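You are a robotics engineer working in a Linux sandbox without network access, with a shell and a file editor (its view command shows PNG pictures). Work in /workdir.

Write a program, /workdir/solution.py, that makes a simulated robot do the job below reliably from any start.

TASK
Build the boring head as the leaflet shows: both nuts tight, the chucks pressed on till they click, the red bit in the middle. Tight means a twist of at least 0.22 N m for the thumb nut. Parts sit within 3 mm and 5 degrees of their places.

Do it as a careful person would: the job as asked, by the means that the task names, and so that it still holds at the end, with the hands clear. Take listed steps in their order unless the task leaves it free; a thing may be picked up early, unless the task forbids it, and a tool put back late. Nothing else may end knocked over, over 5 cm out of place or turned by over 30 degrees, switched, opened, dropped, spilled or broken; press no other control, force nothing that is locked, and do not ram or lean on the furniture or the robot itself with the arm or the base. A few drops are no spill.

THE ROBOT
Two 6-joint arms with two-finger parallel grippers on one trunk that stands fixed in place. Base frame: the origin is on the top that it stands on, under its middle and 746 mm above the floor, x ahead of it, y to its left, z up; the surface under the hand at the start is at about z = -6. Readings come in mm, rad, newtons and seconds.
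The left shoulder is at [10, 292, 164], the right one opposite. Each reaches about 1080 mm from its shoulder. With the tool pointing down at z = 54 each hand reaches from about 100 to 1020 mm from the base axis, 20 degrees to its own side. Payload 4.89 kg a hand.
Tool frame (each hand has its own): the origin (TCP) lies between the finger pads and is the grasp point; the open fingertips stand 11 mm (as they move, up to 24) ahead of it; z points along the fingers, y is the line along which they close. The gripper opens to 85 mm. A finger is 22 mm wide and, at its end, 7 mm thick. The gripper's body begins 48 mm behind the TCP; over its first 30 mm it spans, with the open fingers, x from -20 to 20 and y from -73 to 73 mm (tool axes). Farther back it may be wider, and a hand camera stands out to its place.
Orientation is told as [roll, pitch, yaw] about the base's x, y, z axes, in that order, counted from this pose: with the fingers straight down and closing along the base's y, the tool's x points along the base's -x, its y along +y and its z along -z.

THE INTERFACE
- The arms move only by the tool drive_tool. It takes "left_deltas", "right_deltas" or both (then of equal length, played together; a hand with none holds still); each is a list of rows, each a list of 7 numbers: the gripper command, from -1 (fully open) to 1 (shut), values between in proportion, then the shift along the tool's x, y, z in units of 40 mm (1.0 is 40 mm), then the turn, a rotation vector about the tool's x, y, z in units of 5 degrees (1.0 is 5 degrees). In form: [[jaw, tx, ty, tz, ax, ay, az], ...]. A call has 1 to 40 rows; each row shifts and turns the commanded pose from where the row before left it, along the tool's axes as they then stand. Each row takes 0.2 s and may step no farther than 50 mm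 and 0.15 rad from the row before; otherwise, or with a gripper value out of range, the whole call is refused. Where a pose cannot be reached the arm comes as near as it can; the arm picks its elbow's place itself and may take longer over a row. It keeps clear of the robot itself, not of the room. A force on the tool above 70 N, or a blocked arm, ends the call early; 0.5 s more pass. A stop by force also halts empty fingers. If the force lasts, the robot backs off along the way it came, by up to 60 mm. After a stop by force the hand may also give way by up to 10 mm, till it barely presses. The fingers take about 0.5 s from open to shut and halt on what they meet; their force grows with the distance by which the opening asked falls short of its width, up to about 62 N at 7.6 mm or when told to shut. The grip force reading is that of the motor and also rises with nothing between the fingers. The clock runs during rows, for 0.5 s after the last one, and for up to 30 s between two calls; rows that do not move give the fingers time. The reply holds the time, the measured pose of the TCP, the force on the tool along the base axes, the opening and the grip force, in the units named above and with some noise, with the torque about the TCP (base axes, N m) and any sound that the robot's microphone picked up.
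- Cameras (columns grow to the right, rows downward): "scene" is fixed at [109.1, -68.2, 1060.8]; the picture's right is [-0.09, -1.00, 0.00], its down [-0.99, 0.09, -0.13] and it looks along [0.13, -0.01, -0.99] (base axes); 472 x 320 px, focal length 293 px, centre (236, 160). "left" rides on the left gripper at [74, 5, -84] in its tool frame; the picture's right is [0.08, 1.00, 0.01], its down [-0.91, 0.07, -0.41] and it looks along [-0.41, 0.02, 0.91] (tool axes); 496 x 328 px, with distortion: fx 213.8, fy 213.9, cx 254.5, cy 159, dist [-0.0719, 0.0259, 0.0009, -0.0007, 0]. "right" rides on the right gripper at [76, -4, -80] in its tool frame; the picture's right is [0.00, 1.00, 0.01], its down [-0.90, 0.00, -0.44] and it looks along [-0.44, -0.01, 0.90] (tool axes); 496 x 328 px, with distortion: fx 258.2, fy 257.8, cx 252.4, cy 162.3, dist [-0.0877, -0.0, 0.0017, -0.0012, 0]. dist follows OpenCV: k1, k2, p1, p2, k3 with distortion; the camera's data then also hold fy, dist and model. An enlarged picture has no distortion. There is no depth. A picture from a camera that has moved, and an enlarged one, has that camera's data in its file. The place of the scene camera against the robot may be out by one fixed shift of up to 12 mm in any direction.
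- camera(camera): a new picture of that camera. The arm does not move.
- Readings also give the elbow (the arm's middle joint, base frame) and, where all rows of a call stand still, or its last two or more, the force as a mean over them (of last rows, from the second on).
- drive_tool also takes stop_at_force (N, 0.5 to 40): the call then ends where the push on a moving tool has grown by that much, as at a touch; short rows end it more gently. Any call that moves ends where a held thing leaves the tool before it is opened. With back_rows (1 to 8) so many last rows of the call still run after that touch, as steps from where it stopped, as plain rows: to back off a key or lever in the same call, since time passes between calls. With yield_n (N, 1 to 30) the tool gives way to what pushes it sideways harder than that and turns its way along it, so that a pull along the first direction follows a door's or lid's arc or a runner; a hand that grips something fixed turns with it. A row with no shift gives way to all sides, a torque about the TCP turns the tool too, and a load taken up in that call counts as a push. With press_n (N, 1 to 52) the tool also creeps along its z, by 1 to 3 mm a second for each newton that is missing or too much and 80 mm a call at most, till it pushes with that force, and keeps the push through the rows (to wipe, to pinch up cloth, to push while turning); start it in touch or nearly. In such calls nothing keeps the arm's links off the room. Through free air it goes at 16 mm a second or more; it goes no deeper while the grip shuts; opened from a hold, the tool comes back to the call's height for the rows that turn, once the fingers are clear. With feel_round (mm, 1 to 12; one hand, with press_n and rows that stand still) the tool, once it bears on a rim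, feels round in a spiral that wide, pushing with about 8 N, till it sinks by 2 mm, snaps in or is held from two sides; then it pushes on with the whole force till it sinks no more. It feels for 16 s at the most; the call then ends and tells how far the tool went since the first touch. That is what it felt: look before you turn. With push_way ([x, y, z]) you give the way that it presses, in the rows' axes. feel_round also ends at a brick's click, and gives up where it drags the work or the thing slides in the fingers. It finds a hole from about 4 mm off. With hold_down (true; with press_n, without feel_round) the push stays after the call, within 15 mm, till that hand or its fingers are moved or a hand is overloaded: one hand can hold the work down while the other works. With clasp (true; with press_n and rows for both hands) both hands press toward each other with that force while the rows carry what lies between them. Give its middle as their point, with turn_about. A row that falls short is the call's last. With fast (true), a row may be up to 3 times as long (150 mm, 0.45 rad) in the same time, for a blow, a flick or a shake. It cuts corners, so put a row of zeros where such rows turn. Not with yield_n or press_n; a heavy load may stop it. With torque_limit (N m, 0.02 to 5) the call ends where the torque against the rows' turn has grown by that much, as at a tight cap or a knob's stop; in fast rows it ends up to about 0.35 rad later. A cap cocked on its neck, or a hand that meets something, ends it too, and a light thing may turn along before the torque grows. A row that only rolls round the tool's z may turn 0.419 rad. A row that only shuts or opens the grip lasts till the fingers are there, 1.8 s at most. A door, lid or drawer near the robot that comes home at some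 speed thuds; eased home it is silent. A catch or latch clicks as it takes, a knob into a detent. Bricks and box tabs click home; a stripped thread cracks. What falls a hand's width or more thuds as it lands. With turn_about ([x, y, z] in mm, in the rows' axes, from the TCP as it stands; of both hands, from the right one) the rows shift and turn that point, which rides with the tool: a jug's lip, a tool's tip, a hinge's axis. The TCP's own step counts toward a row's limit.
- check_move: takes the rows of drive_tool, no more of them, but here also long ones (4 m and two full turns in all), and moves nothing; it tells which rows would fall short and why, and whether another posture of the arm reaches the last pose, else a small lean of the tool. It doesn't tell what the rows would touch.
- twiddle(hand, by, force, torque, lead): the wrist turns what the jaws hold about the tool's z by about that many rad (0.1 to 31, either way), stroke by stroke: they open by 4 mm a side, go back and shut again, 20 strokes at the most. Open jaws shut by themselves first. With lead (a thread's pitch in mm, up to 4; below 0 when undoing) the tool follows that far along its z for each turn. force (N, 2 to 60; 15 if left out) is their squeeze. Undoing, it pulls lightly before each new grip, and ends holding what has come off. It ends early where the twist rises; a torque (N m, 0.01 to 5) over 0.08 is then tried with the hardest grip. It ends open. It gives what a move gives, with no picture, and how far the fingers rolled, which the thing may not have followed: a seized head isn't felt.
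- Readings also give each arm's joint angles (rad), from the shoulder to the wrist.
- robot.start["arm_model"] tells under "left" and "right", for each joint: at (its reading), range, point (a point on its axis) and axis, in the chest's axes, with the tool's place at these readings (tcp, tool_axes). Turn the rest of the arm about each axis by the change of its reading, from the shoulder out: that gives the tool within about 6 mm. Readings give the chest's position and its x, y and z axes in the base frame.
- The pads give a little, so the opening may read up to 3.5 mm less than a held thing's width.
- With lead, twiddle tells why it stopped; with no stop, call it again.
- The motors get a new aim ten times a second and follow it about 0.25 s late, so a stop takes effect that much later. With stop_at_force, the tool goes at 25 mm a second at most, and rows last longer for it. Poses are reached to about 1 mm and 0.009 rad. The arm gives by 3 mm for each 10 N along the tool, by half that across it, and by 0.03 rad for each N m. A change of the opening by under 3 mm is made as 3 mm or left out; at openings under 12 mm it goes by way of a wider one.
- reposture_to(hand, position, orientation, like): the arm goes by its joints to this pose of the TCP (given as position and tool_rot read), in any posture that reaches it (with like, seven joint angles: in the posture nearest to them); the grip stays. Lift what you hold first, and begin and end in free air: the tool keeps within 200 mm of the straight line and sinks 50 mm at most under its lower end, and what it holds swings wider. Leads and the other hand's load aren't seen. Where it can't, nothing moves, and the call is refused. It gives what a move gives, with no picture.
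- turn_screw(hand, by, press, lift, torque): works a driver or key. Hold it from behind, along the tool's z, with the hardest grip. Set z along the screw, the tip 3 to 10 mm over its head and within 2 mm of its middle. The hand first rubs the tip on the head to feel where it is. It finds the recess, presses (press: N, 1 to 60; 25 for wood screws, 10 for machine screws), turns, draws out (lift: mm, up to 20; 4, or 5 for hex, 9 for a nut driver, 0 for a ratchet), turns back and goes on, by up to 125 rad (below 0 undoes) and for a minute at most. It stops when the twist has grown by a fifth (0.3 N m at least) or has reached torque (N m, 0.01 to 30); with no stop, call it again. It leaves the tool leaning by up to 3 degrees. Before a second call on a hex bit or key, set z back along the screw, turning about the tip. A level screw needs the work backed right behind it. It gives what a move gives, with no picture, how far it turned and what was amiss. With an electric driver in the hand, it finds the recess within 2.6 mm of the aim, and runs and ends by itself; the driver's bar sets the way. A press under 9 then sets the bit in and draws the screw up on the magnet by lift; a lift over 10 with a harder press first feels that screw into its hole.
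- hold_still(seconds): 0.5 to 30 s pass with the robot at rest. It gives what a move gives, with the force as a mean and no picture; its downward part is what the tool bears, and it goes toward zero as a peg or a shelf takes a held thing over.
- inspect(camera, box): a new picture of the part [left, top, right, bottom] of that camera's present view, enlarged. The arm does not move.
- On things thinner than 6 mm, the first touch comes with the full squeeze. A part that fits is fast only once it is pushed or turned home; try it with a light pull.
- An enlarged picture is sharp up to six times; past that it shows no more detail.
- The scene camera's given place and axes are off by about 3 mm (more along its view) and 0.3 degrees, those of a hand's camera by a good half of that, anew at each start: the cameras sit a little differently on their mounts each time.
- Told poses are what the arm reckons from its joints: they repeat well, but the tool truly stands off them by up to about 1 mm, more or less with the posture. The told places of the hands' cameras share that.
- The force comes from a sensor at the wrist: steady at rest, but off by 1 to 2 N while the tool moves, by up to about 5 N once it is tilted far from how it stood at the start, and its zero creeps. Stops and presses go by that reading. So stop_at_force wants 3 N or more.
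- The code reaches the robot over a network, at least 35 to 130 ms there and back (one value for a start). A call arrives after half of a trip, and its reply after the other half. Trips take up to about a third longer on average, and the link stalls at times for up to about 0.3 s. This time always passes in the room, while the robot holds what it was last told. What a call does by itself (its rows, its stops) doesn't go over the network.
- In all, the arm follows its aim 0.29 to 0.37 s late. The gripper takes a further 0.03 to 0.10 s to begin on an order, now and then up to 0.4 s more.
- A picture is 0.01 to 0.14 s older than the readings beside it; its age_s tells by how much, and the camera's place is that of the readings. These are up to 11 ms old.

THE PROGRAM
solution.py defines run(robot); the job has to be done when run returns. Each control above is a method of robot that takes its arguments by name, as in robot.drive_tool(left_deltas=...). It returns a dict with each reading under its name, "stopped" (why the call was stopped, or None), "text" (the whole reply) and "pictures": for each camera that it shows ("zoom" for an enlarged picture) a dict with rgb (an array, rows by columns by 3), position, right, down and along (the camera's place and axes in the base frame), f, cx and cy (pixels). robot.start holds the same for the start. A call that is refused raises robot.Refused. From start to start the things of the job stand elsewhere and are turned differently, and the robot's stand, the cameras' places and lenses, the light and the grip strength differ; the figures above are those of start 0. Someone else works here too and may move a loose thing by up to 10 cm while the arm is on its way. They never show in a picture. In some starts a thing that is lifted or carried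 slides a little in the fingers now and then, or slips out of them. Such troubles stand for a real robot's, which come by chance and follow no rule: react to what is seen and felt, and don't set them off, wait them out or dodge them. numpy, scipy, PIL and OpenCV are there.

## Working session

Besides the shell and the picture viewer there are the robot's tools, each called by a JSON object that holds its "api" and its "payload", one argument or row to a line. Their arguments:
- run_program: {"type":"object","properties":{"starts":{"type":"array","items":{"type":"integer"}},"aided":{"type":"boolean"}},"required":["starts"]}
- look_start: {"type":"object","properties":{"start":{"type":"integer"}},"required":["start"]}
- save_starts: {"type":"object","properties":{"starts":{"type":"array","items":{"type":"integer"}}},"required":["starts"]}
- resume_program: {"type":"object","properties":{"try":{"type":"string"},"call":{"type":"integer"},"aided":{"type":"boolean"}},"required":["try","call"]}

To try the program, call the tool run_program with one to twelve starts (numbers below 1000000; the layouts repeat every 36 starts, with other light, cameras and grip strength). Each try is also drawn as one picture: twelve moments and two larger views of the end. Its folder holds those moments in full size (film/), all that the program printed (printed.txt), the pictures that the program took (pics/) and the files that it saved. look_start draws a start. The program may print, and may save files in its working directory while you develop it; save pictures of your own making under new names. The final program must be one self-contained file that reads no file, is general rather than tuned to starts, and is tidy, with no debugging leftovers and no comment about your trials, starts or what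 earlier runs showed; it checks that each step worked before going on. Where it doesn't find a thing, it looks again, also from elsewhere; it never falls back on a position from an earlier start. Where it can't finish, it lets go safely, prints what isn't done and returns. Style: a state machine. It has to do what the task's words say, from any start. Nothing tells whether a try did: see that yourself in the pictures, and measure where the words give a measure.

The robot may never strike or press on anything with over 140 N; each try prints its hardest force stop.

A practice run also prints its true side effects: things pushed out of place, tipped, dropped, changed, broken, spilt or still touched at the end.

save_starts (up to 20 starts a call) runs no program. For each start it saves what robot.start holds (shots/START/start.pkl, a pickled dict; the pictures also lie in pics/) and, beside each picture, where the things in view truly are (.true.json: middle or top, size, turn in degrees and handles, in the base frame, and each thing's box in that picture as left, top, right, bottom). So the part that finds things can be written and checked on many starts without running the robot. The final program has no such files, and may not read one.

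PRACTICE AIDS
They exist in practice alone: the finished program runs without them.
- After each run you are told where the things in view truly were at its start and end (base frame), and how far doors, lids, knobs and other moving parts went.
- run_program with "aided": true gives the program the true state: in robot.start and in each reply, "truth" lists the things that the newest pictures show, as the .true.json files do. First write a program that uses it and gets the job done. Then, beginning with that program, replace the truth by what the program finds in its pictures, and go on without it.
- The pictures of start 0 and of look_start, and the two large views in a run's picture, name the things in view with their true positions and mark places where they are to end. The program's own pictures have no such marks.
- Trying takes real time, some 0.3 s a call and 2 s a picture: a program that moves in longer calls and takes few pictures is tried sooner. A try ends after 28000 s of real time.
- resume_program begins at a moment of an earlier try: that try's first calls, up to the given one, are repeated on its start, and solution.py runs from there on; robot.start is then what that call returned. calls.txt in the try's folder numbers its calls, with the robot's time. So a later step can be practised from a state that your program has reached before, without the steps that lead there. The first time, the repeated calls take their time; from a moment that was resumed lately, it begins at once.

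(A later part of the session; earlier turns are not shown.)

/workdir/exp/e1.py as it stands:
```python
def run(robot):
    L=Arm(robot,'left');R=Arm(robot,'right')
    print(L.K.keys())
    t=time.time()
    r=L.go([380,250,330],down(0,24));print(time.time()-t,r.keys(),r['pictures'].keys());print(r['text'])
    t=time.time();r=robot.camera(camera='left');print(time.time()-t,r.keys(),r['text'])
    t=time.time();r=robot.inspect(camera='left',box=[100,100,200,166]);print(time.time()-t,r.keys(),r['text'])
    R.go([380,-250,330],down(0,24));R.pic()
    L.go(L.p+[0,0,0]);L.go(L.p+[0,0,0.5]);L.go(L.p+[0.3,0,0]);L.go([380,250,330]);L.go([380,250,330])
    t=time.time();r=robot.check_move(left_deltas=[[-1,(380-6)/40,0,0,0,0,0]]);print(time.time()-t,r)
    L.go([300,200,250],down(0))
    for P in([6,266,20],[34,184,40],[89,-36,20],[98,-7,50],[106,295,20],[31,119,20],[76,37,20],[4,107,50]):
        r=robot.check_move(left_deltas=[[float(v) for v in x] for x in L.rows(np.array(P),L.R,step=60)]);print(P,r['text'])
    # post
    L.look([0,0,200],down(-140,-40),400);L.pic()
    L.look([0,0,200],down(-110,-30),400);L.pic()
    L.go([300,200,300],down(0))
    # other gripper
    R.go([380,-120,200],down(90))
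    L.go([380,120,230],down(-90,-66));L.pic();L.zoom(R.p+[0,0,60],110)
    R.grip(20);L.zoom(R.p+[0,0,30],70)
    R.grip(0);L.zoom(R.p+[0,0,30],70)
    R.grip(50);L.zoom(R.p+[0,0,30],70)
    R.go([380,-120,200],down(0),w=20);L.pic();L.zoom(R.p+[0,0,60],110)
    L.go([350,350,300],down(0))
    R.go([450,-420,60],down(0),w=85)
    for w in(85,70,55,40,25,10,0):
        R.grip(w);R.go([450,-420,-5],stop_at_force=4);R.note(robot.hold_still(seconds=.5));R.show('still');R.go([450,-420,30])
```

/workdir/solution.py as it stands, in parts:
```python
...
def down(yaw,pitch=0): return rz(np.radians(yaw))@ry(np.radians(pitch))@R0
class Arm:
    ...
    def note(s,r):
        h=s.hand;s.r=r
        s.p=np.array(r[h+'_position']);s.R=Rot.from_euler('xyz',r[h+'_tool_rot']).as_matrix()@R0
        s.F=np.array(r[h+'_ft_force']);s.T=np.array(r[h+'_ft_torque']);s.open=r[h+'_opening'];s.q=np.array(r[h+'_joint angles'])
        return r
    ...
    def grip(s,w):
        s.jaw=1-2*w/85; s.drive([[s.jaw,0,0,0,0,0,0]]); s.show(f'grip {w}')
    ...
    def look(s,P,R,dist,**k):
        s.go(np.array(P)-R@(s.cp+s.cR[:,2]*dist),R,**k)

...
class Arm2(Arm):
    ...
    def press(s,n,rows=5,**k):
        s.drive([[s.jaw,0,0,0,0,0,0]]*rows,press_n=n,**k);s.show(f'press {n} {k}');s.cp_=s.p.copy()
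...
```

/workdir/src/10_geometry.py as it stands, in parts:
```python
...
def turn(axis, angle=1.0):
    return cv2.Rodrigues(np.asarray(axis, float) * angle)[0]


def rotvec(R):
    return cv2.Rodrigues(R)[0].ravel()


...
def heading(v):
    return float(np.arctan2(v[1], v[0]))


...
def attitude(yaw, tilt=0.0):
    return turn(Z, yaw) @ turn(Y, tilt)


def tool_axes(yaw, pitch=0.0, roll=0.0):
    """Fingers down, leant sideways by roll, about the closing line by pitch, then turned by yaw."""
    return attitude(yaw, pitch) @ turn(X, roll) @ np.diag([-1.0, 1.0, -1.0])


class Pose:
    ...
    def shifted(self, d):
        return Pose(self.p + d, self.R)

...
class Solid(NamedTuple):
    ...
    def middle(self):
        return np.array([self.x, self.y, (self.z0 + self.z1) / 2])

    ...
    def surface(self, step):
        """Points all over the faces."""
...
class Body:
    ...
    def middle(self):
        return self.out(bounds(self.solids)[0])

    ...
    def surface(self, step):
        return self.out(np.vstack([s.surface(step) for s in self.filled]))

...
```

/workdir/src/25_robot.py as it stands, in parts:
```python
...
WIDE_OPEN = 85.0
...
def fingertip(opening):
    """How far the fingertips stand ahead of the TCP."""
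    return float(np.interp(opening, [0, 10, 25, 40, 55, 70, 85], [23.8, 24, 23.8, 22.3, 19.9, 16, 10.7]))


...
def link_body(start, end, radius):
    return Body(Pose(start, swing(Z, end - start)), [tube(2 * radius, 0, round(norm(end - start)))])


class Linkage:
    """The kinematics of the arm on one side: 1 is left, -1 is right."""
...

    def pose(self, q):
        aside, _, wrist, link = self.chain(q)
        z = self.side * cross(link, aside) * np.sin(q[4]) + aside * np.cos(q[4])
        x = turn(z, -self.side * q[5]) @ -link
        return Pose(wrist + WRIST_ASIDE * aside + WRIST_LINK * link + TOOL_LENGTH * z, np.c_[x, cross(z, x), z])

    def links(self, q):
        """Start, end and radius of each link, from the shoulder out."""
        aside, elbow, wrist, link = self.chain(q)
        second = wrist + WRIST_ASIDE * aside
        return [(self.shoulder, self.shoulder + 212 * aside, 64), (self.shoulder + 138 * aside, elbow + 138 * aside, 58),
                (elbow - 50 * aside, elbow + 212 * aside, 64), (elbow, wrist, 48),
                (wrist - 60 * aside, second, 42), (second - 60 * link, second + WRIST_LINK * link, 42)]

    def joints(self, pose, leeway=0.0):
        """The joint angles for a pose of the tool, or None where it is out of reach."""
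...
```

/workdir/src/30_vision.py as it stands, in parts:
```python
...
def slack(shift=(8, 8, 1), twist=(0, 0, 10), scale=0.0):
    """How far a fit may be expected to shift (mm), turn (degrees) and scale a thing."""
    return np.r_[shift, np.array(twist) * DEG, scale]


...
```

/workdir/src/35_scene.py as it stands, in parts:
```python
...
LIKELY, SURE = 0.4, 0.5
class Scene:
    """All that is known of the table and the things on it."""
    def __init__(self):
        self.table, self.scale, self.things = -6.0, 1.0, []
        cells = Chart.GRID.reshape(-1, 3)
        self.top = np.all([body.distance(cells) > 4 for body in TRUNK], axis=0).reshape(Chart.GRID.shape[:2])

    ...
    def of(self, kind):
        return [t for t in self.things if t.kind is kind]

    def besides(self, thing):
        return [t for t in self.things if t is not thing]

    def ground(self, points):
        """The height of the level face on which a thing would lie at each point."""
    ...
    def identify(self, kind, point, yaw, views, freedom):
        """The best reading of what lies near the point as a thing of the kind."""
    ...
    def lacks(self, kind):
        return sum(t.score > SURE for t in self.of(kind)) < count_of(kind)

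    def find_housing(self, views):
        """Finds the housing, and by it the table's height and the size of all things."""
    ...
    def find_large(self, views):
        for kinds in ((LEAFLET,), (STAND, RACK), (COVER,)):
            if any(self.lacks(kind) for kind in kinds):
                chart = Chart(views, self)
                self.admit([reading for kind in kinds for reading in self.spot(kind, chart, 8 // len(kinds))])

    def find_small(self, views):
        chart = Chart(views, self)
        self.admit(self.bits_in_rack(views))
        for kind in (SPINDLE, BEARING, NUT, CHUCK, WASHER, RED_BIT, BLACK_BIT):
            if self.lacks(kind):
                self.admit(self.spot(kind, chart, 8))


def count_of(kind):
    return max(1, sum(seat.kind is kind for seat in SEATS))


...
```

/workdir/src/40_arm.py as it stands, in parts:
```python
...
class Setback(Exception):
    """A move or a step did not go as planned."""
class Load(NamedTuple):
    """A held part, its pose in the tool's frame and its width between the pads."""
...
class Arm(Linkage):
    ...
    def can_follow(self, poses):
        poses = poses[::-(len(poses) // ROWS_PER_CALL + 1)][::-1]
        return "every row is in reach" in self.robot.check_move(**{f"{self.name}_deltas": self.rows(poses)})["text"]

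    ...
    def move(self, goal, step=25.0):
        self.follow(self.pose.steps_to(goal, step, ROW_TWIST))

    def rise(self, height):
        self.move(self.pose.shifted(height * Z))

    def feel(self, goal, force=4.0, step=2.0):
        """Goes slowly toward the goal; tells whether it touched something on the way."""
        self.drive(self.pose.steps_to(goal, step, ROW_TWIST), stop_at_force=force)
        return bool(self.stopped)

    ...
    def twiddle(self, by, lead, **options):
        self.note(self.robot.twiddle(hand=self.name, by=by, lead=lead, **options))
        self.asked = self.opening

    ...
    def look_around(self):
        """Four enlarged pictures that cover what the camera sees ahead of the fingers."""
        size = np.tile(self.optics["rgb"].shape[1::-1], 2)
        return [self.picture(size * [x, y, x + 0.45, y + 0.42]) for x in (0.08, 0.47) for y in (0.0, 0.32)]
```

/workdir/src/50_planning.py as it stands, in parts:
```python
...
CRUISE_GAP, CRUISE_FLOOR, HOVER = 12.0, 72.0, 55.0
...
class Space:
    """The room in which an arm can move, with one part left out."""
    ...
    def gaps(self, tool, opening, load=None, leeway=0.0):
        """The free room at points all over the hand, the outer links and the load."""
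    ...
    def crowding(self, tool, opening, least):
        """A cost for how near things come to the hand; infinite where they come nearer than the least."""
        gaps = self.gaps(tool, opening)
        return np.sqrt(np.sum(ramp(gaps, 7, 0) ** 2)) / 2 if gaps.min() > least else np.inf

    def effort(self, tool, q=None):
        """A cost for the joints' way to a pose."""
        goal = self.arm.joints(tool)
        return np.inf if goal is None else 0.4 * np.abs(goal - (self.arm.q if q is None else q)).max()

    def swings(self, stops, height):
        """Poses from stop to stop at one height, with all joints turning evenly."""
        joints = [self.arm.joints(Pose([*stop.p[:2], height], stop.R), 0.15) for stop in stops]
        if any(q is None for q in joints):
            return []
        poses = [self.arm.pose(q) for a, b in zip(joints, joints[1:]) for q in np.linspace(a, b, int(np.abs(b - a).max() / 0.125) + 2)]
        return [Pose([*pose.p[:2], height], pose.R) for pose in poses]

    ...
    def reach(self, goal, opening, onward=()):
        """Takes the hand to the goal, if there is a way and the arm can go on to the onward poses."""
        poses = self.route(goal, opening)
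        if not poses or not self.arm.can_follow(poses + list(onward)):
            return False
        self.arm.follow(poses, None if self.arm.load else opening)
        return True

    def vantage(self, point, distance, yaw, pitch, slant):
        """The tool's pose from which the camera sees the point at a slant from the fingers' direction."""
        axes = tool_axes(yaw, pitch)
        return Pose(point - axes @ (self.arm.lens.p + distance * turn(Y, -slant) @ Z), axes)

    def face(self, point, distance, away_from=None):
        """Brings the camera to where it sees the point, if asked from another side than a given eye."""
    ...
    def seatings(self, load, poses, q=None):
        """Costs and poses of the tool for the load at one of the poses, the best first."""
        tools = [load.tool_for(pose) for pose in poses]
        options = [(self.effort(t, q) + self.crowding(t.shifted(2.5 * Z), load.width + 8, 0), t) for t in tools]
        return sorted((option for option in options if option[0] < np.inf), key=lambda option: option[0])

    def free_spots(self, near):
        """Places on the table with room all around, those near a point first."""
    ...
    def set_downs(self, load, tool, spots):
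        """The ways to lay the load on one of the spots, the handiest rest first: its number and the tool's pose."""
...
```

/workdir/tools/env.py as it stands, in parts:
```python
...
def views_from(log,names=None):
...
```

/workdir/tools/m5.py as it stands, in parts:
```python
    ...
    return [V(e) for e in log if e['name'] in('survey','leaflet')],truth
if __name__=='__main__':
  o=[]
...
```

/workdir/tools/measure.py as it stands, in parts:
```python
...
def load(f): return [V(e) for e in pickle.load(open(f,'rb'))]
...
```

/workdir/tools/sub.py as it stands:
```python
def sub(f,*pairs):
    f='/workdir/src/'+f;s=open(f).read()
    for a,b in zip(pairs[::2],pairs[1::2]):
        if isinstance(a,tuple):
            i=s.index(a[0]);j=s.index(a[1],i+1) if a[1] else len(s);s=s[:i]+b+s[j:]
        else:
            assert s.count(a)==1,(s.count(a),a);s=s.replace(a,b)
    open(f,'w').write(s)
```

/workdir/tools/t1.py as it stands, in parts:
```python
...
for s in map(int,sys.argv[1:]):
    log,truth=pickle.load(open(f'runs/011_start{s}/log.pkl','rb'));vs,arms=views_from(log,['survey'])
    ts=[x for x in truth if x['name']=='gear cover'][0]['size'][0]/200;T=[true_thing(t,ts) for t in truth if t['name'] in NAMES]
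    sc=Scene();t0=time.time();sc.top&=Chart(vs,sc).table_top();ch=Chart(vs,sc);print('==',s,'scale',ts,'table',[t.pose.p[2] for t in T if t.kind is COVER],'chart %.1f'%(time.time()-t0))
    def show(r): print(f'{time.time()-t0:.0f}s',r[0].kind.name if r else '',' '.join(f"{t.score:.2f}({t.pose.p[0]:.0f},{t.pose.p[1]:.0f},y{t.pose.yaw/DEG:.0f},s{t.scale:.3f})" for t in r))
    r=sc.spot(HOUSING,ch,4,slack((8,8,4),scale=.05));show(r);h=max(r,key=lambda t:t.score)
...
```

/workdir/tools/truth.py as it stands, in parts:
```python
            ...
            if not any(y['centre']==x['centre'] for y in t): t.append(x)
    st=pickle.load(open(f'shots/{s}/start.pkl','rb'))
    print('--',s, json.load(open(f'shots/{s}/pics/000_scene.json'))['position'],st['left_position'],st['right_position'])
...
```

```bash
cd /workdir; sed -i 's/def pose(self, q):/def tool_at(self, q):/' src/25_robot.py; sed -i 's/self.arm.pose(q) for/self.arm.tool_at(q) for/' src/50_planning.py
python3 - <<'E'
exec(open('/workdir/tools/sub.py').read())
sub('35_scene.py','''

def count_of''','''
    def confirm(self, part, views):
        """Measures a part and its neighbours in close views; tells whether it is there."""
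        kind, others = part.kind, self.besides(part)
        readings = [fit(part.at(part.pose), views, slack((3, 3, 1)), (4, 2, 1.5), others)]
        if not kind.large:
            readings.append(self.identify(kind, part.out(kind.mark.mean(0)), 0, views, slack()))
        best = max((fit(t, views, slack((2, 2, 0.7)), (1.5,), others) for t in readings), key=lambda t: t.score)
        if len(views) > 1:
            askew = fit(best.at(best.pose), views, slack((3, 3, 4), (8, 8, 8)), (4, 3, 2, 1.5), others)
            if askew.score > best.score + 0.02:
                best = askew
        if best.score < LIKELY:
            return False
        part.pose, part.score = best.pose, best.score
        for other in others:
            if other.kind not in (HOUSING, LEAFLET) and other not in self.seated and other.distance(part.surface(8)).min() < 25:
                seen = fit(other.at(other.pose), views, slack((1, 1, 0.3), (0, 0, 30 / other.radius)), (3, 2), self.besides(other))
                other.pose = seen.pose if seen.score > LIKELY else other.pose
        return True


def count_of''','self.table, self.scale, self.things = -6.0, 1.0, []','self.table, self.scale, self.things, self.seated = -6.0, 1.0, [], []',
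'''    def besides(''','''    def loose(self, *kinds):
        return [t for t in self.things if t.kind in kinds and t not in self.seated]

    def besides(''')
E
cat > src/60_job.py <<'E'
# ---------------------------------------------------------------- the job

SURVEY_PLACES = ([(300, 380, 90), (260, 210, 90), (300, 70, 90)], [(420, 430, 60), (330, 200, 0), (200, -120, -60)])
PARK_BEARINGS = (17, 65, 125)
MOST_SETBACKS = 12


class State(Enum):
    SURVEY = auto()
    CALIBRATE = auto()
    CHOOSE = auto()
    SEARCH = auto()
    EXAMINE = auto()
    PICK = auto()
    LAY_DOWN = auto()
    INSERT = auto()
    FASTEN = auto()
    CHECK = auto()
    RECOVER = auto()
    FINISH = auto()
    END = auto()


class Job:
    """The state machine: the method named like a state does its work and returns the next state."""

    def __init__(self, robot):
        self.robot, self.scene, self.todo = robot, Scene(), list(SEATS)
        self.arms = left, right = Arm(robot, "left", 1), Arm(robot, "right", -1)
        left.other, right.other, self.arm = right, left, left
        self.part, self.views, self.lost_at = None, [], None
        self.setbacks, self.searches, self.troubles, self.moved_aside = 0, 0, [], []

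    def run(self):
        state = State.SURVEY
        while state is not State.END:
            try:
                state = getattr(self, state.name.lower())()
            except (Setback, self.robot.Refused) as trouble:
                print(f"{state.name}: {trouble}")
                self.setbacks += 1
                self.troubles.append(self.part)
                state = State.END if state is State.FINISH else State.RECOVER if self.setbacks < MOST_SETBACKS else State.FINISH
        for seat in self.todo:
            print(f"Not done: the {seat.kind.name} at {seat.x * self.scene.scale:+.0f} mm along the housing.")

    @property
    def seat(self):
        return self.todo[0]

    @property
    def housing(self):
        return self.scene.of(HOUSING)[0]

    def space(self):
        return Space(self.arm, self.scene, self.part if self.arm.load else None)

    def on_seat(self, height):
        return self.housing.out([self.seat.x, 0, height])

    def seat_poses(self):
        """The poses in which the part would be at home; a gear's teeth must meet its neighbour's gaps."""
        if self.part.kind is not self.seat.kind:
            return []
        yaw = self.housing.pose.yaw
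        if self.part.kind is SPINDLE and self.scene.seated[-1].kind is SPINDLE:
            yaw = 2 * yaw - self.scene.seated[-1].pose.yaw + TOOTH / 2
        spins = np.arange(0, 2 * np.pi, self.part.kind.period or 15 * DEG)
        return [Pose(self.on_seat(self.seat.home), attitude(yaw + spin)) for spin in spins]

    def park(self, arm, clear_of=None):
        """Takes an arm off to its side, turned so that its shoulder leaves the room over a point free."""
        def room(pose):
            column = clear_of + np.outer(np.arange(0, 400, 40), Z)
            return min(170, *(link_body(*link).distance(column, 200).min() for link in arm.links(arm.joints(pose))[1:]))

        poses = [Pose(arm.shoulder + turn(Z, arm.side * b * DEG) @ [335, 0, 240], tool_axes(arm.side * b * DEG)) for b in PARK_BEARINGS]
        pose = poses[0] if clear_of is None else max(poses, key=room)
        return norm(pose.p - arm.pose.p) < 10 or Space(arm, self.scene).reach(pose, WIDE_OPEN)

    def engage(self, arm, point=None):
        """Makes an arm the working one and parks the other."""
        self.arm = arm
        if not (self.park(arm.other, point) or self.park(arm) and self.park(arm.other, point)):
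            raise Setback(f"there is no way to park the {arm.other.name} arm")

    def scan(self, places):
        views = []
        for arm in (self.arm, self.arm.other):
            self.engage(arm)
            for x, y, yaw in places:
                axes = tool_axes(arm.side * yaw * DEG, 14 * DEG)
                if self.space().reach(Pose([x, arm.side * y, 450] - axes @ arm.lens.p, axes), WIDE_OPEN):
                    views += arm.look_around()
        return views

    def touch(self, point, force=0):
        """Sets the shut fingers on a level face near the point and presses; returns the face's height."""
        arm, space = self.arm, self.space()
        tools = [Pose(point + fingertip(0) * Z, tool_axes(arm.pose.yaw + yaw)) for yaw in np.arange(0, 360, 15) * DEG]
        tools.sort(key=lambda tool: space.effort(tool) + space.crowding(tool.shifted(7 * Z), 0, 1))
        tool = next((tool for tool in tools[:6] if space.reach(tool.shifted(24 * Z), arm.asked, [tool])), None)
        if tool is None:
            raise Setback("there is no way to the place that is to be touched")
        arm.grip(0)
        if not arm.feel(tool.shifted(-7 * Z), step=3):
            raise Setback("the fingers felt nothing where a face was expected")
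        if force:
            arm.press(force)
        height = arm.pose.p[2] - fingertip(0)
        arm.rise(HOVER + 0.3 * force)
        return height

    def lose(self, part):
        self.scene.things, self.lost_at = self.scene.besides(part), part.middle
        return State.SEARCH

    # ------------------------------------------------------------ states

    def survey(self):
        for arm in self.arms:
            arm.rise(max(0, 400 - arm.pose.p[2]))
        for places in SURVEY_PLACES:
            self.views += self.scan(places)
            self.scene.find_housing(self.views)
            self.scene.find_large(self.views)
            if self.scene.of(HOUSING) and self.scene.of(LEAFLET):
                break
        return State.CALIBRATE if self.scene.of(HOUSING) else State.FINISH

    def calibrate(self):
        """Sees the housing from all sides and touches it: that fixes its place and the camera's mount."""
        arm, scene, views = self.arm.other if self.arm.calibrated else self.arm, self.scene, []
        self.engage(arm)
        for yaw, x, distance in ((-135, 0, 250), (-90, -50, 170), (-30, 0, 180), (30, 0, 250), (90, 50, 170), (135, 0, 180)):
            space, point = self.space(), self.housing.out([x, 0, BLOCK_TOP])
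            if space.reach(space.vantage(point, distance, heading(point - arm.shoulder) + yaw * DEG, 0, 20 * DEG), WIDE_OPEN):
                views.append(arm.look(point, 0.48 * distance))
        others = scene.besides(self.housing)
        seen = self.housing.at(self.housing.pose)
        fit(seen, views, slack((4, 4, 4), scale=0 if arm.other.calibrated else 0.02), (6, 4, 3, 2, 1.5), others, arm=arm)
        if len(views) < 3 or seen.score < LIKELY:
            raise Setback("the housing could not be measured")
        point = seen.out([20, 0, BLOCK_TOP])
        error = self.touch(point) - point[2]
        seen.pose = seen.pose.shifted(error * Z)
        arm.mount[2] -= error
        arm.calibrated = True
        if not arm.other.calibrated:
            self.housing.pose, self.housing.scale, self.housing.score = seen.pose, seen.scale, 1.0
            scene.table, scene.scale = seen.pose.p[2], seen.scale
            return State.CALIBRATE
        arm.offset = self.housing.pose.p - seen.pose.p
        arm.pose = arm.pose.shifted(arm.offset)
        for thing in others:
            thing.pose, thing.scale = Pose([*thing.pose.p[:2], scene.table], thing.pose.R), scene.scale
            fit(thing, self.views, slack((4, 4, 0.3)), (5, 3, 2), scene.besides(thing))
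        scene.find_small(self.views)
        return State.CHOOSE

    def choose(self):
        """Picks the part for the next seat, or a neighbour that stands in the way of it."""
        if not self.todo:
            return State.FINISH
        parts = self.scene.loose(self.seat.kind)
        if not parts:
            return State.SEARCH
        self.part = min(parts, key=lambda t: (self.troubles.count(t) // 2, t.score < SURE, norm(t.middle - self.arm.pose.p)))
        if self.troubles.count(self.part) > 1:
            for other in self.scene.loose(BEARING, SPINDLE, COVER, NUT, CHUCK):
                if other not in [self.part, *self.moved_aside] and other.distance(self.part.surface(8)).min() < 22:
                    return self.move_aside(other)
        return State.EXAMINE

    def move_aside(self, part):
        self.part, self.lost_at = part, part.middle
        self.moved_aside.append(part)
        return State.EXAMINE

    def search(self):
        """Looks for a missing part: where it was last known, then all over, at last under the gears."""
        scene, views = self.scene, []
        self.searches = max(self.searches + 1, 3 if self.lost_at is None else 1)
        if self.searches <= 2:
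            point = np.r_[self.lost_at[:2], scene.ground(self.lost_at[None])]
            for _ in range(2):
                if self.space().face(point, 150 + 100 * self.searches, views[0].camera.p if views else None):
                    views += self.arm.look_around()
        elif self.searches <= 4:
            views = self.scan(SURVEY_PLACES[self.searches % 2])
        else:
            gears = [t for t in scene.loose(SPINDLE) if t not in self.moved_aside]
            return self.move_aside(gears[0]) if gears else State.FINISH
        scene.find_large(views)
        scene.find_small(views)
        return State.CHOOSE

    def examine(self):
        part = self.part
        arms = sorted(self.arms, key=lambda arm: norm((part.middle - arm.shoulder)[:2]) - 150 * (arm is self.arm))
        under_shoulder = norm((part.middle - arms[0].shoulder)[:2]) < 275
        self.engage(arms[(under_shoulder + self.troubles.count(part)) % 2], part.middle)
        if not self.space().face(part.middle, 160 + 0.6 * part.radius):
            raise Setback(f"there is no place from which to see the {part.kind.name}")
        self.views = [self.arm.look(part.middle, part.radius + 22)]
        return State.PICK if self.scene.confirm(part, self.views) else self.lose(part)

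    def pick(self):
        """Goes over the part, measures it once more from there, and then takes it."""
        arm, part, space = self.arm, self.part, self.space()
        plans = space.plans(part, self.seat_poses())
        plan = next((p for p in plans[:60] if space.reach(p.tool.shifted(HOVER * Z), p.opening, [p.tool])), None)
        if plan is None:
            raise Setback(f"the {arm.name} hand has no way to take the {part.kind.name}")
        if len(self.views) < 2:
            self.views.append(arm.look(part.middle, part.radius + 12))
            return State.PICK if self.scene.confirm(part, self.views) else self.lose(part)
        arm.feel(plan.tool.shifted(-plan.grip.feel * Z), force=5, step=4)
        if arm.pose.p[2] > plan.tool.p[2] + 3:
            raise Setback(f"the fingers met something over the {part.kind.name}")
        arm.grip(0)
        width = plan.grip.width * part.scale
        if not -4 < arm.opening - width < 2.5:
            raise Setback(f"the fingers shut to {arm.opening:.1f} mm, which is not the {part.kind.name}'s width")
        miss = arm.pose.inv() * plan.tool
        arm.load = Load(part, Pose(miss.p * (X + Z), turn(rotvec(miss.R) * Y)) * plan.tool.inv() * part.pose, width)
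        self.searches = 0
        arm.rise(max(HOVER, self.scene.table + CRUISE_FLOOR - part.surface(8)[:, 2].min()))
        return State.INSERT if plan.direct else State.LAY_DOWN

    def watch_load(self):
        """Sees how the part sits in the fingers, as it may have slid."""
        arm, part = self.arm, self.part
        view = arm.look(part.middle, part.radius + 6)
        seen = fit(part.at(part.pose), [view], slack((2, 0.3, 3), (0.3, 5, 8)), (5, 3, 2), axes=arm.pose.R)
        return seen

    def lay_down(self):
        arm, part, space = self.arm, self.part, self.space()
        spots = list(space.free_spots((part.middle + self.housing.middle) / 2))
        goals = (goal for _, goal in space.set_downs(arm.load, arm.pose, spots))
        goal = next((goal for goal in goals if space.reach(goal.shifted(30 * Z), arm.load.width, [goal])), None)
        if goal is None:
            raise Setback(f"there is no place to lay the {part.kind.name}")
        self.watch_load()
        arm.feel(goal.shifted(-6 * Z), step=3)
        arm.grip(min(WIDE_OPEN, arm.load.width + 16))
        arm.rise(HOVER + 15)
        return State.CHOOSE

    def insert(self):
        arm, part, seat, space = self.arm, self.part, self.seat, self.space()
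        entry, caught, home = (self.on_seat(height)[2] for height in (seat.entry, seat.caught, seat.home))
        goals = (goal for _, goal in space.seatings(arm.load, self.seat_poses()))
        goal = next((g for g in goals if space.reach(g.shifted((entry - home + 22) * Z), arm.load.width, [g])), None)
        if goal is None:
            return State.LAY_DOWN
        self.watch_load()
        arm.move(goal.shifted((entry - home + 8) * Z))
        arm.feel(goal.shifted(-2 * Z))
        for _ in range(3):
            if part.pose.p[2] < caught:
                break
            if part.pose.p[2] > entry - 2.5 or part.kind is COVER:
                arm.press(8, feel_round=4)
            elif part.kind is SPINDLE:
                axis = Pose(part.pose.p)
                arm.press(5, [axis * Pose(R=turn(Z, 12 * DEG * np.sin(t))) * axis.inv() * arm.pose for t in np.linspace(0, 2 * np.pi, 30)])
            else:
                arm.press(20)
        if part.pose.p[2] > caught:
            raise Setback(f"the {part.kind.name} stands {part.pose.p[2] - home:.1f} mm over its seat")
        arm.grip(arm.load.width + 9)
        return State.FASTEN

    def fasten(self):
        part, seat = self.part, self.seat
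        if part.kind is NUT:
            self.tighten()
        top = self.on_seat(seat.home) + part.height * Z
        self.arm.rise(top[2] + fingertip(0) + 24 - self.arm.pose.p[2])
        if seat.push:
            for _ in range(3):
                proud = self.touch(top, seat.push) - top[2]
                if abs(proud) < 1.2:
                    break
            else:
                raise Setback(f"the {part.kind.name} stays {proud:.1f} mm proud")
        else:
            self.arm.rise(30)
        return State.CHECK

    def tighten(self):
        arm = self.arm
        for _ in range(7):
            arm.twiddle(31, THREAD_PITCH * self.scene.scale, torque=NUT_TORQUE)
            if "rose to the torque" in arm.stopped:
                return
        raise Setback("the nut does not come tight")

    def check(self):
        arm, part, scene = self.arm, self.part, self.scene
        arm.grip(60)
        home = Pose(self.on_seat(self.seat.home), attitude(part.pose.yaw))
        view = arm.look(part.at(home).middle, part.radius + 12)
        seen = fit(part.at(home), [view], slack((0.5, 0.5, 2)), (4, 2, 1.5), scene.besides(part))
        part.pose, part.score = Pose(home.p, seen.pose.R), 1.0
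        scene.seated.append(part)
        print(f"The {part.kind.name} at {self.seat.x * scene.scale:+.0f} mm is seated.")
        self.todo.pop(0)
        self.setbacks = 0
        return State.CHOOSE

    def recover(self):
        """Frees the hand and lifts it; a part that is still held is tried once more and then laid down."""
        arm = self.arm
        if not arm.load:
            arm.grip(min(WIDE_OPEN, arm.opening + 10))
        arm.rise(np.clip(self.scene.table + 230 - arm.pose.p[2], 0, 80))
        if arm.load:
            return State.INSERT if self.setbacks % 2 else State.LAY_DOWN
        if all(arm.calibrated for arm in self.arms):
            return State.CHOOSE
        return State.CALIBRATE if self.scene.of(HOUSING) else State.SURVEY

    def finish(self):
        arm = self.arm
        if arm.load:
            arm.feel(arm.pose.shifted((self.scene.table - arm.pose.p[2]) * Z), step=4)
        arm.grip(min(WIDE_OPEN, arm.opening + 10))
        arm.rise(max(0, self.scene.table + 230 - arm.pose.p[2]))
        self.park(arm)
        return State.END


def run(robot):
    Job(robot).run()
E
cat > src/90_dev.py <<'E'


# ================================================================ development harness
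import pickle, time, traceback, sys, re
np.set_printoptions(precision=1, suppress=True, linewidth=220)
class _Rec:
    def __init__(s, robot):
        s.robot, s.Refused, s.start, s.log, s.t = robot, robot.Refused, robot.start, [], 0
        s.keep('start', {}, robot.start)
    def keep(s, name, k, r):
        r = dict(r)
        r['pictures'] = {n: dict(p, rgb=cv2.imencode('.png', p['rgb'])[1]) for n, p in r.get('pictures', {}).items() if name in ('camera', 'inspect')}
        s.log.append((name, k, r)); s.t = r.get('time_s', s.t)
    def __getattr__(s, name):
        def call(**k):
            r = getattr(s.robot, name)(**k); s.keep(name, k, r)
            h = 'left' if 'left_deltas' in k or k.get('hand') == 'left' else 'right'
            if name == 'check_move':
                if 'every row' not in r['text']: print('     x', len(k[h+'_deltas']), r['text'][:150].replace('\n', ' '))
            elif name in ('drive_tool', 'twiddle'):
                ex = [l for l in r['text'].split('\n') if not l.startswith(('left_', 'right_', 'chest', 'time_s', 'left joints', 'right joints', 'stopped')) and l != r['stopped']]
                o = {a: b for a, b in k.items() if a in ('press_n', 'feel_round', 'stop_at_force')}
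                st = re.sub(r'stopped in row \d+ \(\w+ hand\): ', '', r['stopped'] or ''); st = 'TOUCH' if 'as much as was asked' in st else st[:110]
                if ex or o or st: print(f"     #{len(s.log)-1} {name[:2]} {o or ''} p{np.array(r[h+'_position'])} F{np.array(r[h+'_ft_force'])} o{r[h+'_opening']}", st, str(ex or '')[:200])
            return r
        return call
def _t(t): return f"{t.kind.name} {t.score:.2f} {t.middle} t{t.pose.tilt/DEG:.0f} y{t.pose.yaw/DEG:.0f}"
def _wrap(cls, name, before=None, after=None):
    f = getattr(cls, name)
    def g(self, *a, **k):
        b = before(self, *a) if before else None
        r = f(self, *a, **k)
        if after: after(self, r, b, *a)
        return r
    setattr(cls, name, g)
for _s in State:
    if _s is not State.END:
        _wrap(Job, _s.name.lower(), lambda j, n=_s.name: print(f"{j.robot.t:.0f}s #{len(j.robot.log)-1} >{n} {j.arm.name[0]} {j.part.kind.name if j.part else ''}"))
_wrap(Job, 'calibrate', None, lambda j, r, b: print('   mount', j.arm.mount * [1, 1, 1, 1000, 1000, 1000], 'offset', j.arm.offset, f's {j.scene.scale:.4f}', j.housing.pose.p))
_wrap(Job, 'touch', None, lambda j, r, b, p, *a: print(f'   touch {r-p[2]:+.2f}'))
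_wrap(Scene, 'find_small', lambda s, v: list(s.things), lambda s, r, b, v: print('   found', '; '.join(_t(t) for t in s.things if t not in b or not s.seated and t.kind.large), 'LACKS', [k.name for k in GRIPS if s.lacks(k)]))
_wrap(Scene, 'confirm', lambda s, p, v: p.middle, lambda s, r, b, p, v: print('   confirm', r, _t(p), 'moved', p.middle - b))
_wrap(Space, 'plans', lambda *a: time.process_time(), lambda s, r, b, *a: print(f'   plans {len(r)} {time.process_time()-b:.1f}s', *[f'{p.cost:.1f} {tuple(p.grip)[:4]} o{p.opening:.0f} {p.direct}' for p in r[:1]]))
def _watch(j, r, b):
    d = (r.pose.p - b.p) @ j.arm.pose.R; print(f'   inhand {j.part.kind.name} {r.score:.2f} foot', d, 'rot', rotvec(r.pose.R @ b.R.T) @ j.arm.pose.R / DEG)
_wrap(Job, 'watch_load', lambda j: j.part.pose, _watch)
_wrap(Job, 'insert', None, lambda j, r, b: print('   foot-home', j.part.kind.name, j.part.pose.p - j.on_seat(j.seat.home)))
_fit = fit
def fit(thing, *a, **k):
    p = thing.pose.p; r = _fit(thing, *a, **k)
    if sys._getframe(1).f_code.co_name in ('check', 'calibrate'): print('   fit', sys._getframe(1).f_code.co_name, _t(r), 'moved', r.pose.p - p)
    return r
def run(robot):
    rec = _Rec(robot); t0 = time.time()
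    try:
        global JOB; JOB = Job(rec); JOB.run()
    except Exception:
        traceback.print_exc(file=sys.stdout)
    print(f'END sim {rec.t:.0f}s real {time.time()-t0:.0f}s cpu {time.process_time():.0f}s')
    if not getattr(robot, 'replay', False):
        pickle.dump(rec.log, open('log.pkl', 'wb')); print('\n' * 3000)
E
cat > tools/build.sh <<'E'
cd /workdir; if [ "$1" = final ]; then cat src/[0-8]*.py > solution.py; else cat src/*.py > solution.py; fi; python3 -c "import solution" && wc -l solution.py
E
cat > tools/mock.py <<'E'
# kinematic stand-in for the robot, with things placed from saved truth; tests the planning alone
exec(open('/workdir/tools/env.py').read())
from scipy.spatial.transform import Rotation
class Mock:
    class Refused(Exception): pass
    def __init__(s,st):
        s.st=st;s.P={h:Pose(st[h+'_position'],tool_axes(0)) for h in('left','right')};s.o={'left':85,'right':85};s.start=s.reply();s.n=0
    def reply(s):
        r=dict(stopped=None,text='')
        for h,P in s.P.items():
            q=Linkage(1 if h=='left' else -1).joints(P,.2)
            r.update({h+'_position':list(P.p),h+'_tool_rot':list(Rotation.from_matrix(P.R@np.diag([-1.,1,-1])).as_euler('xyz')),h+'_joint angles':list(np.insert(q,2,0)),h+'_opening':s.o[h]})
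        return r
    def camera(s,camera): return s.st
    def check_move(s,**k): return dict(text='every row is in reach')
    def drive_tool(s,**k):
        h='left' if 'left_deltas' in k else 'right'
        for r in k[h+'_deltas']:
            r=np.array(r);assert norm(r[1:4])*40<50 and norm(r[4:])*5*DEG<.15;s.P[h]=s.P[h]*Pose(r[1:4]*40,turn(r[4:],5*DEG));s.o[h]=(1-r[0])*42.5;s.n+=1
        return s.reply()
if __name__=='__main__':
  import os
  for s in map(int,sys.argv[1:]):
    st=pickle.load(open(f'shots/{s}/start.pkl','rb'));rb=Mock(st);j=Job(rb);sc=j.scene
    log,truth=pickle.load(open(f'runs/011_start{s}/log.pkl','rb'));vs,arms=views_from(log,['survey'])
    t0=time.time();sc.find_housing(vs)
    for a in arms.values(): fit(j.housing,[v for v in vs if v.arm is a],slack((0,0,0),(0,0,0)),(3,2),arm=a)
    sc.find_large(vs);sc.find_small(vs);print('==',s,f'{time.time()-t0:.0f}s',[(t.kind.name,round(float(t.score),2)) for t in sc.large],[k.name for k in GRIPS if sc.lacks(k)])
    for a in j.arms:a.rise(400-a.pose.p[2])
    while j.todo:
        if j.choose() is State.SEARCH: print('missing',j.seat.kind.name);j.todo.pop(0);continue
        part=j.part;arms=sorted(j.arms,key=lambda a:norm((part.middle-a.shoulder)[:2]));arms=arms[::-1] if norm((part.middle-arms[0].shoulder)[:2])<275 else arms
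        for a in arms:
            t0=time.time();n=rb.n;j.engage(a,part.middle);f=j.space().face(part.middle,170);t1=time.time();sp=j.space();pl=sp.plans(part,j.seat_poses());t2=time.time()
            p=next((p for p in pl[:60] if sp.reach(p.tool.shifted(HOVER*Z),p.opening)),None)
            if not(p and f and p.cost<7+14*(part.kind is CHUCK)+3*(part.kind is WASHER)) or time.time()-t0>6:
                print(f'{part.kind.name} {part.score:.2f} {part.middle.round()} t{part.pose.tilt/DEG:.0f} {a.name} face {f} {t1-t0:.1f}+{t2-t1:.1f}+{time.time()-t2:.1f}s rows {rb.n-n} plans {len(pl)}',p and (round(float(p.cost),1),tuple(p.grip)[:4],round(p.opening),p.direct),a.other.pose.p.round())
            if p:break
        part.pose=j.seat_poses()[0];sc.seated.append(part);j.todo.pop(0)
E
sh tools/build.sh; export OMP_NUM_THREADS=1 OPENBLAS_NUM_THREADS=1; timeout 550 python3 tools/mock.py 73 4 8 15 18 > /tmp/o1 2>&1 & timeout 550 python3 tools/mock.py 7 17 14 9 19 >/tmp/o2 2>&1; wait; cat /tmp/o1 /tmp/o2
```

```text
1566 solution.py
== 73 44s [('housing', 0.75), ('leaflet', 0.6), ('stand', 0.84), ('rack', 0.59), ('cover', 0.68)] ['bearing', 'chuck', 'red bit', 'black bit']
bearing 0.81 [259. 457.   5.] t0 right face True 0.2+0.3+0.0s rows 57 plans 1 (21.1, (26, 9.2, 45, 0), 42, False) [380. 518. 404.]
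bearing 0.63 [ 414. -123.    3.] t0 right face False 7.4+0.5+0.1s rows 32 plans 22 (2.1, (26, 5, 0, 0), 42, True) [380. 518. 404.]
bearing 0.44 [ 391. -360.   33.] t90 right face True 0.0+0.0+0.1s rows 69 plans 1 (21.3, (26, 9.2, 45, 0), 42, False) [380. 518. 404.]
chuck 0.56 [ 273. -233.    6.] t93 right face True 0.1+0.1+0.0s rows 49 plans 2 (37.3, (18, 30, 90, 2.2), 33, False) [380. 518. 404.]
chuck 0.54 [742. 227.   9.] t93 left face True 0.1+0.0+0.0s rows 62 plans 0 None [ 380. -518.  404.]
chuck 0.54 [742. 227.   9.] t93 right face True 0.2+0.0+0.0s rows 66 plans 0 None [380. 518. 404.]
chuck 0.48 [ 177. -276.    9.] t93 left face True 13.5+0.4+0.0s rows 121 plans 12 (35.8, (18, 30, 90, 7), 33, False) [-132. -694.  404.]
black bit 0.59 [ 486. -574.    4.] t91 right face True 0.2+0.1+0.0s rows 107 plans 4 (10.7, (7.6, 44, 45, -6.3), 22, True) [380. 518. 404.]
missing black bit
== 4 45s [('housing', 0.79), ('leaflet', 0.85), ('stand', 0.84), ('rack', 0.71), ('cover', 0.76)] ['spindle', 'red bit', 'black bit']
Traceback (most recent call last):
  File "/workdir/tools/mock.py", line 34, in <module>
    t0=time.time();n=rb.n;j.engage(a,part.middle);f=j.space().face(part.middle,170);t1=time.time();sp=j.space();pl=sp.plans(part,j.seat_poses());t2=time.time()
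                          ~~~~~~~~^^^^^^^^^^^^^^^
  File "/workdir/src/60_job.py", line 85, in engage
    raise Setback(f"there is no way to park the {arm.other.name} arm")
Setback: there is no way to park the right arm
== 7 40s [('housing', 0.78), ('leaflet', 0.76), ('stand', 0.76), ('rack', 0.6), ('cover', 0.71)] ['red bit', 'black bit']
chuck 0.62 [ 128. -121.    9.] t93 right face True 0.1+0.4+0.0s rows 42 plans 10 (36.2, (18, 30, 90, 7), 33, False) [380. 518. 404.]
chuck 0.60 [ 292. -175.   12.] t93 right face True 0.1+0.1+0.0s rows 23 plans 0 None [380. 518. 404.]
chuck 0.60 [ 292. -175.   12.] t93 left face True 0.1+0.1+0.0s rows 94 plans 0 None [-132. -694.  404.]
chuck 0.67 [ 474. -254.    6.] t93 right face True 0.1+0.1+0.0s rows 91 plans 2 (37.3, (18, 30, 90, 2.2), 33, False) [380. 518. 404.]
missing black bit
missing black bit
== 17 44s [('housing', 0.74), ('leaflet', 0.77), ('stand', 0.79), ('rack', 0.6), ('cover', 0.79)] ['black bit']
Traceback (most recent call last):
  File "/workdir/tools/mock.py", line 34, in <module>
    t0=time.time();n=rb.n;j.engage(a,part.middle);f=j.space().face(part.middle,170);t1=time.time();sp=j.space();pl=sp.plans(part,j.seat_poses());t2=time.time()
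                          ~~~~~~~~^^^^^^^^^^^^^^^
  File "/workdir/src/60_job.py", line 85, in engage
    raise Setback(f"there is no way to park the {arm.other.name} arm")
Setback: there is no way to park the left arm
```

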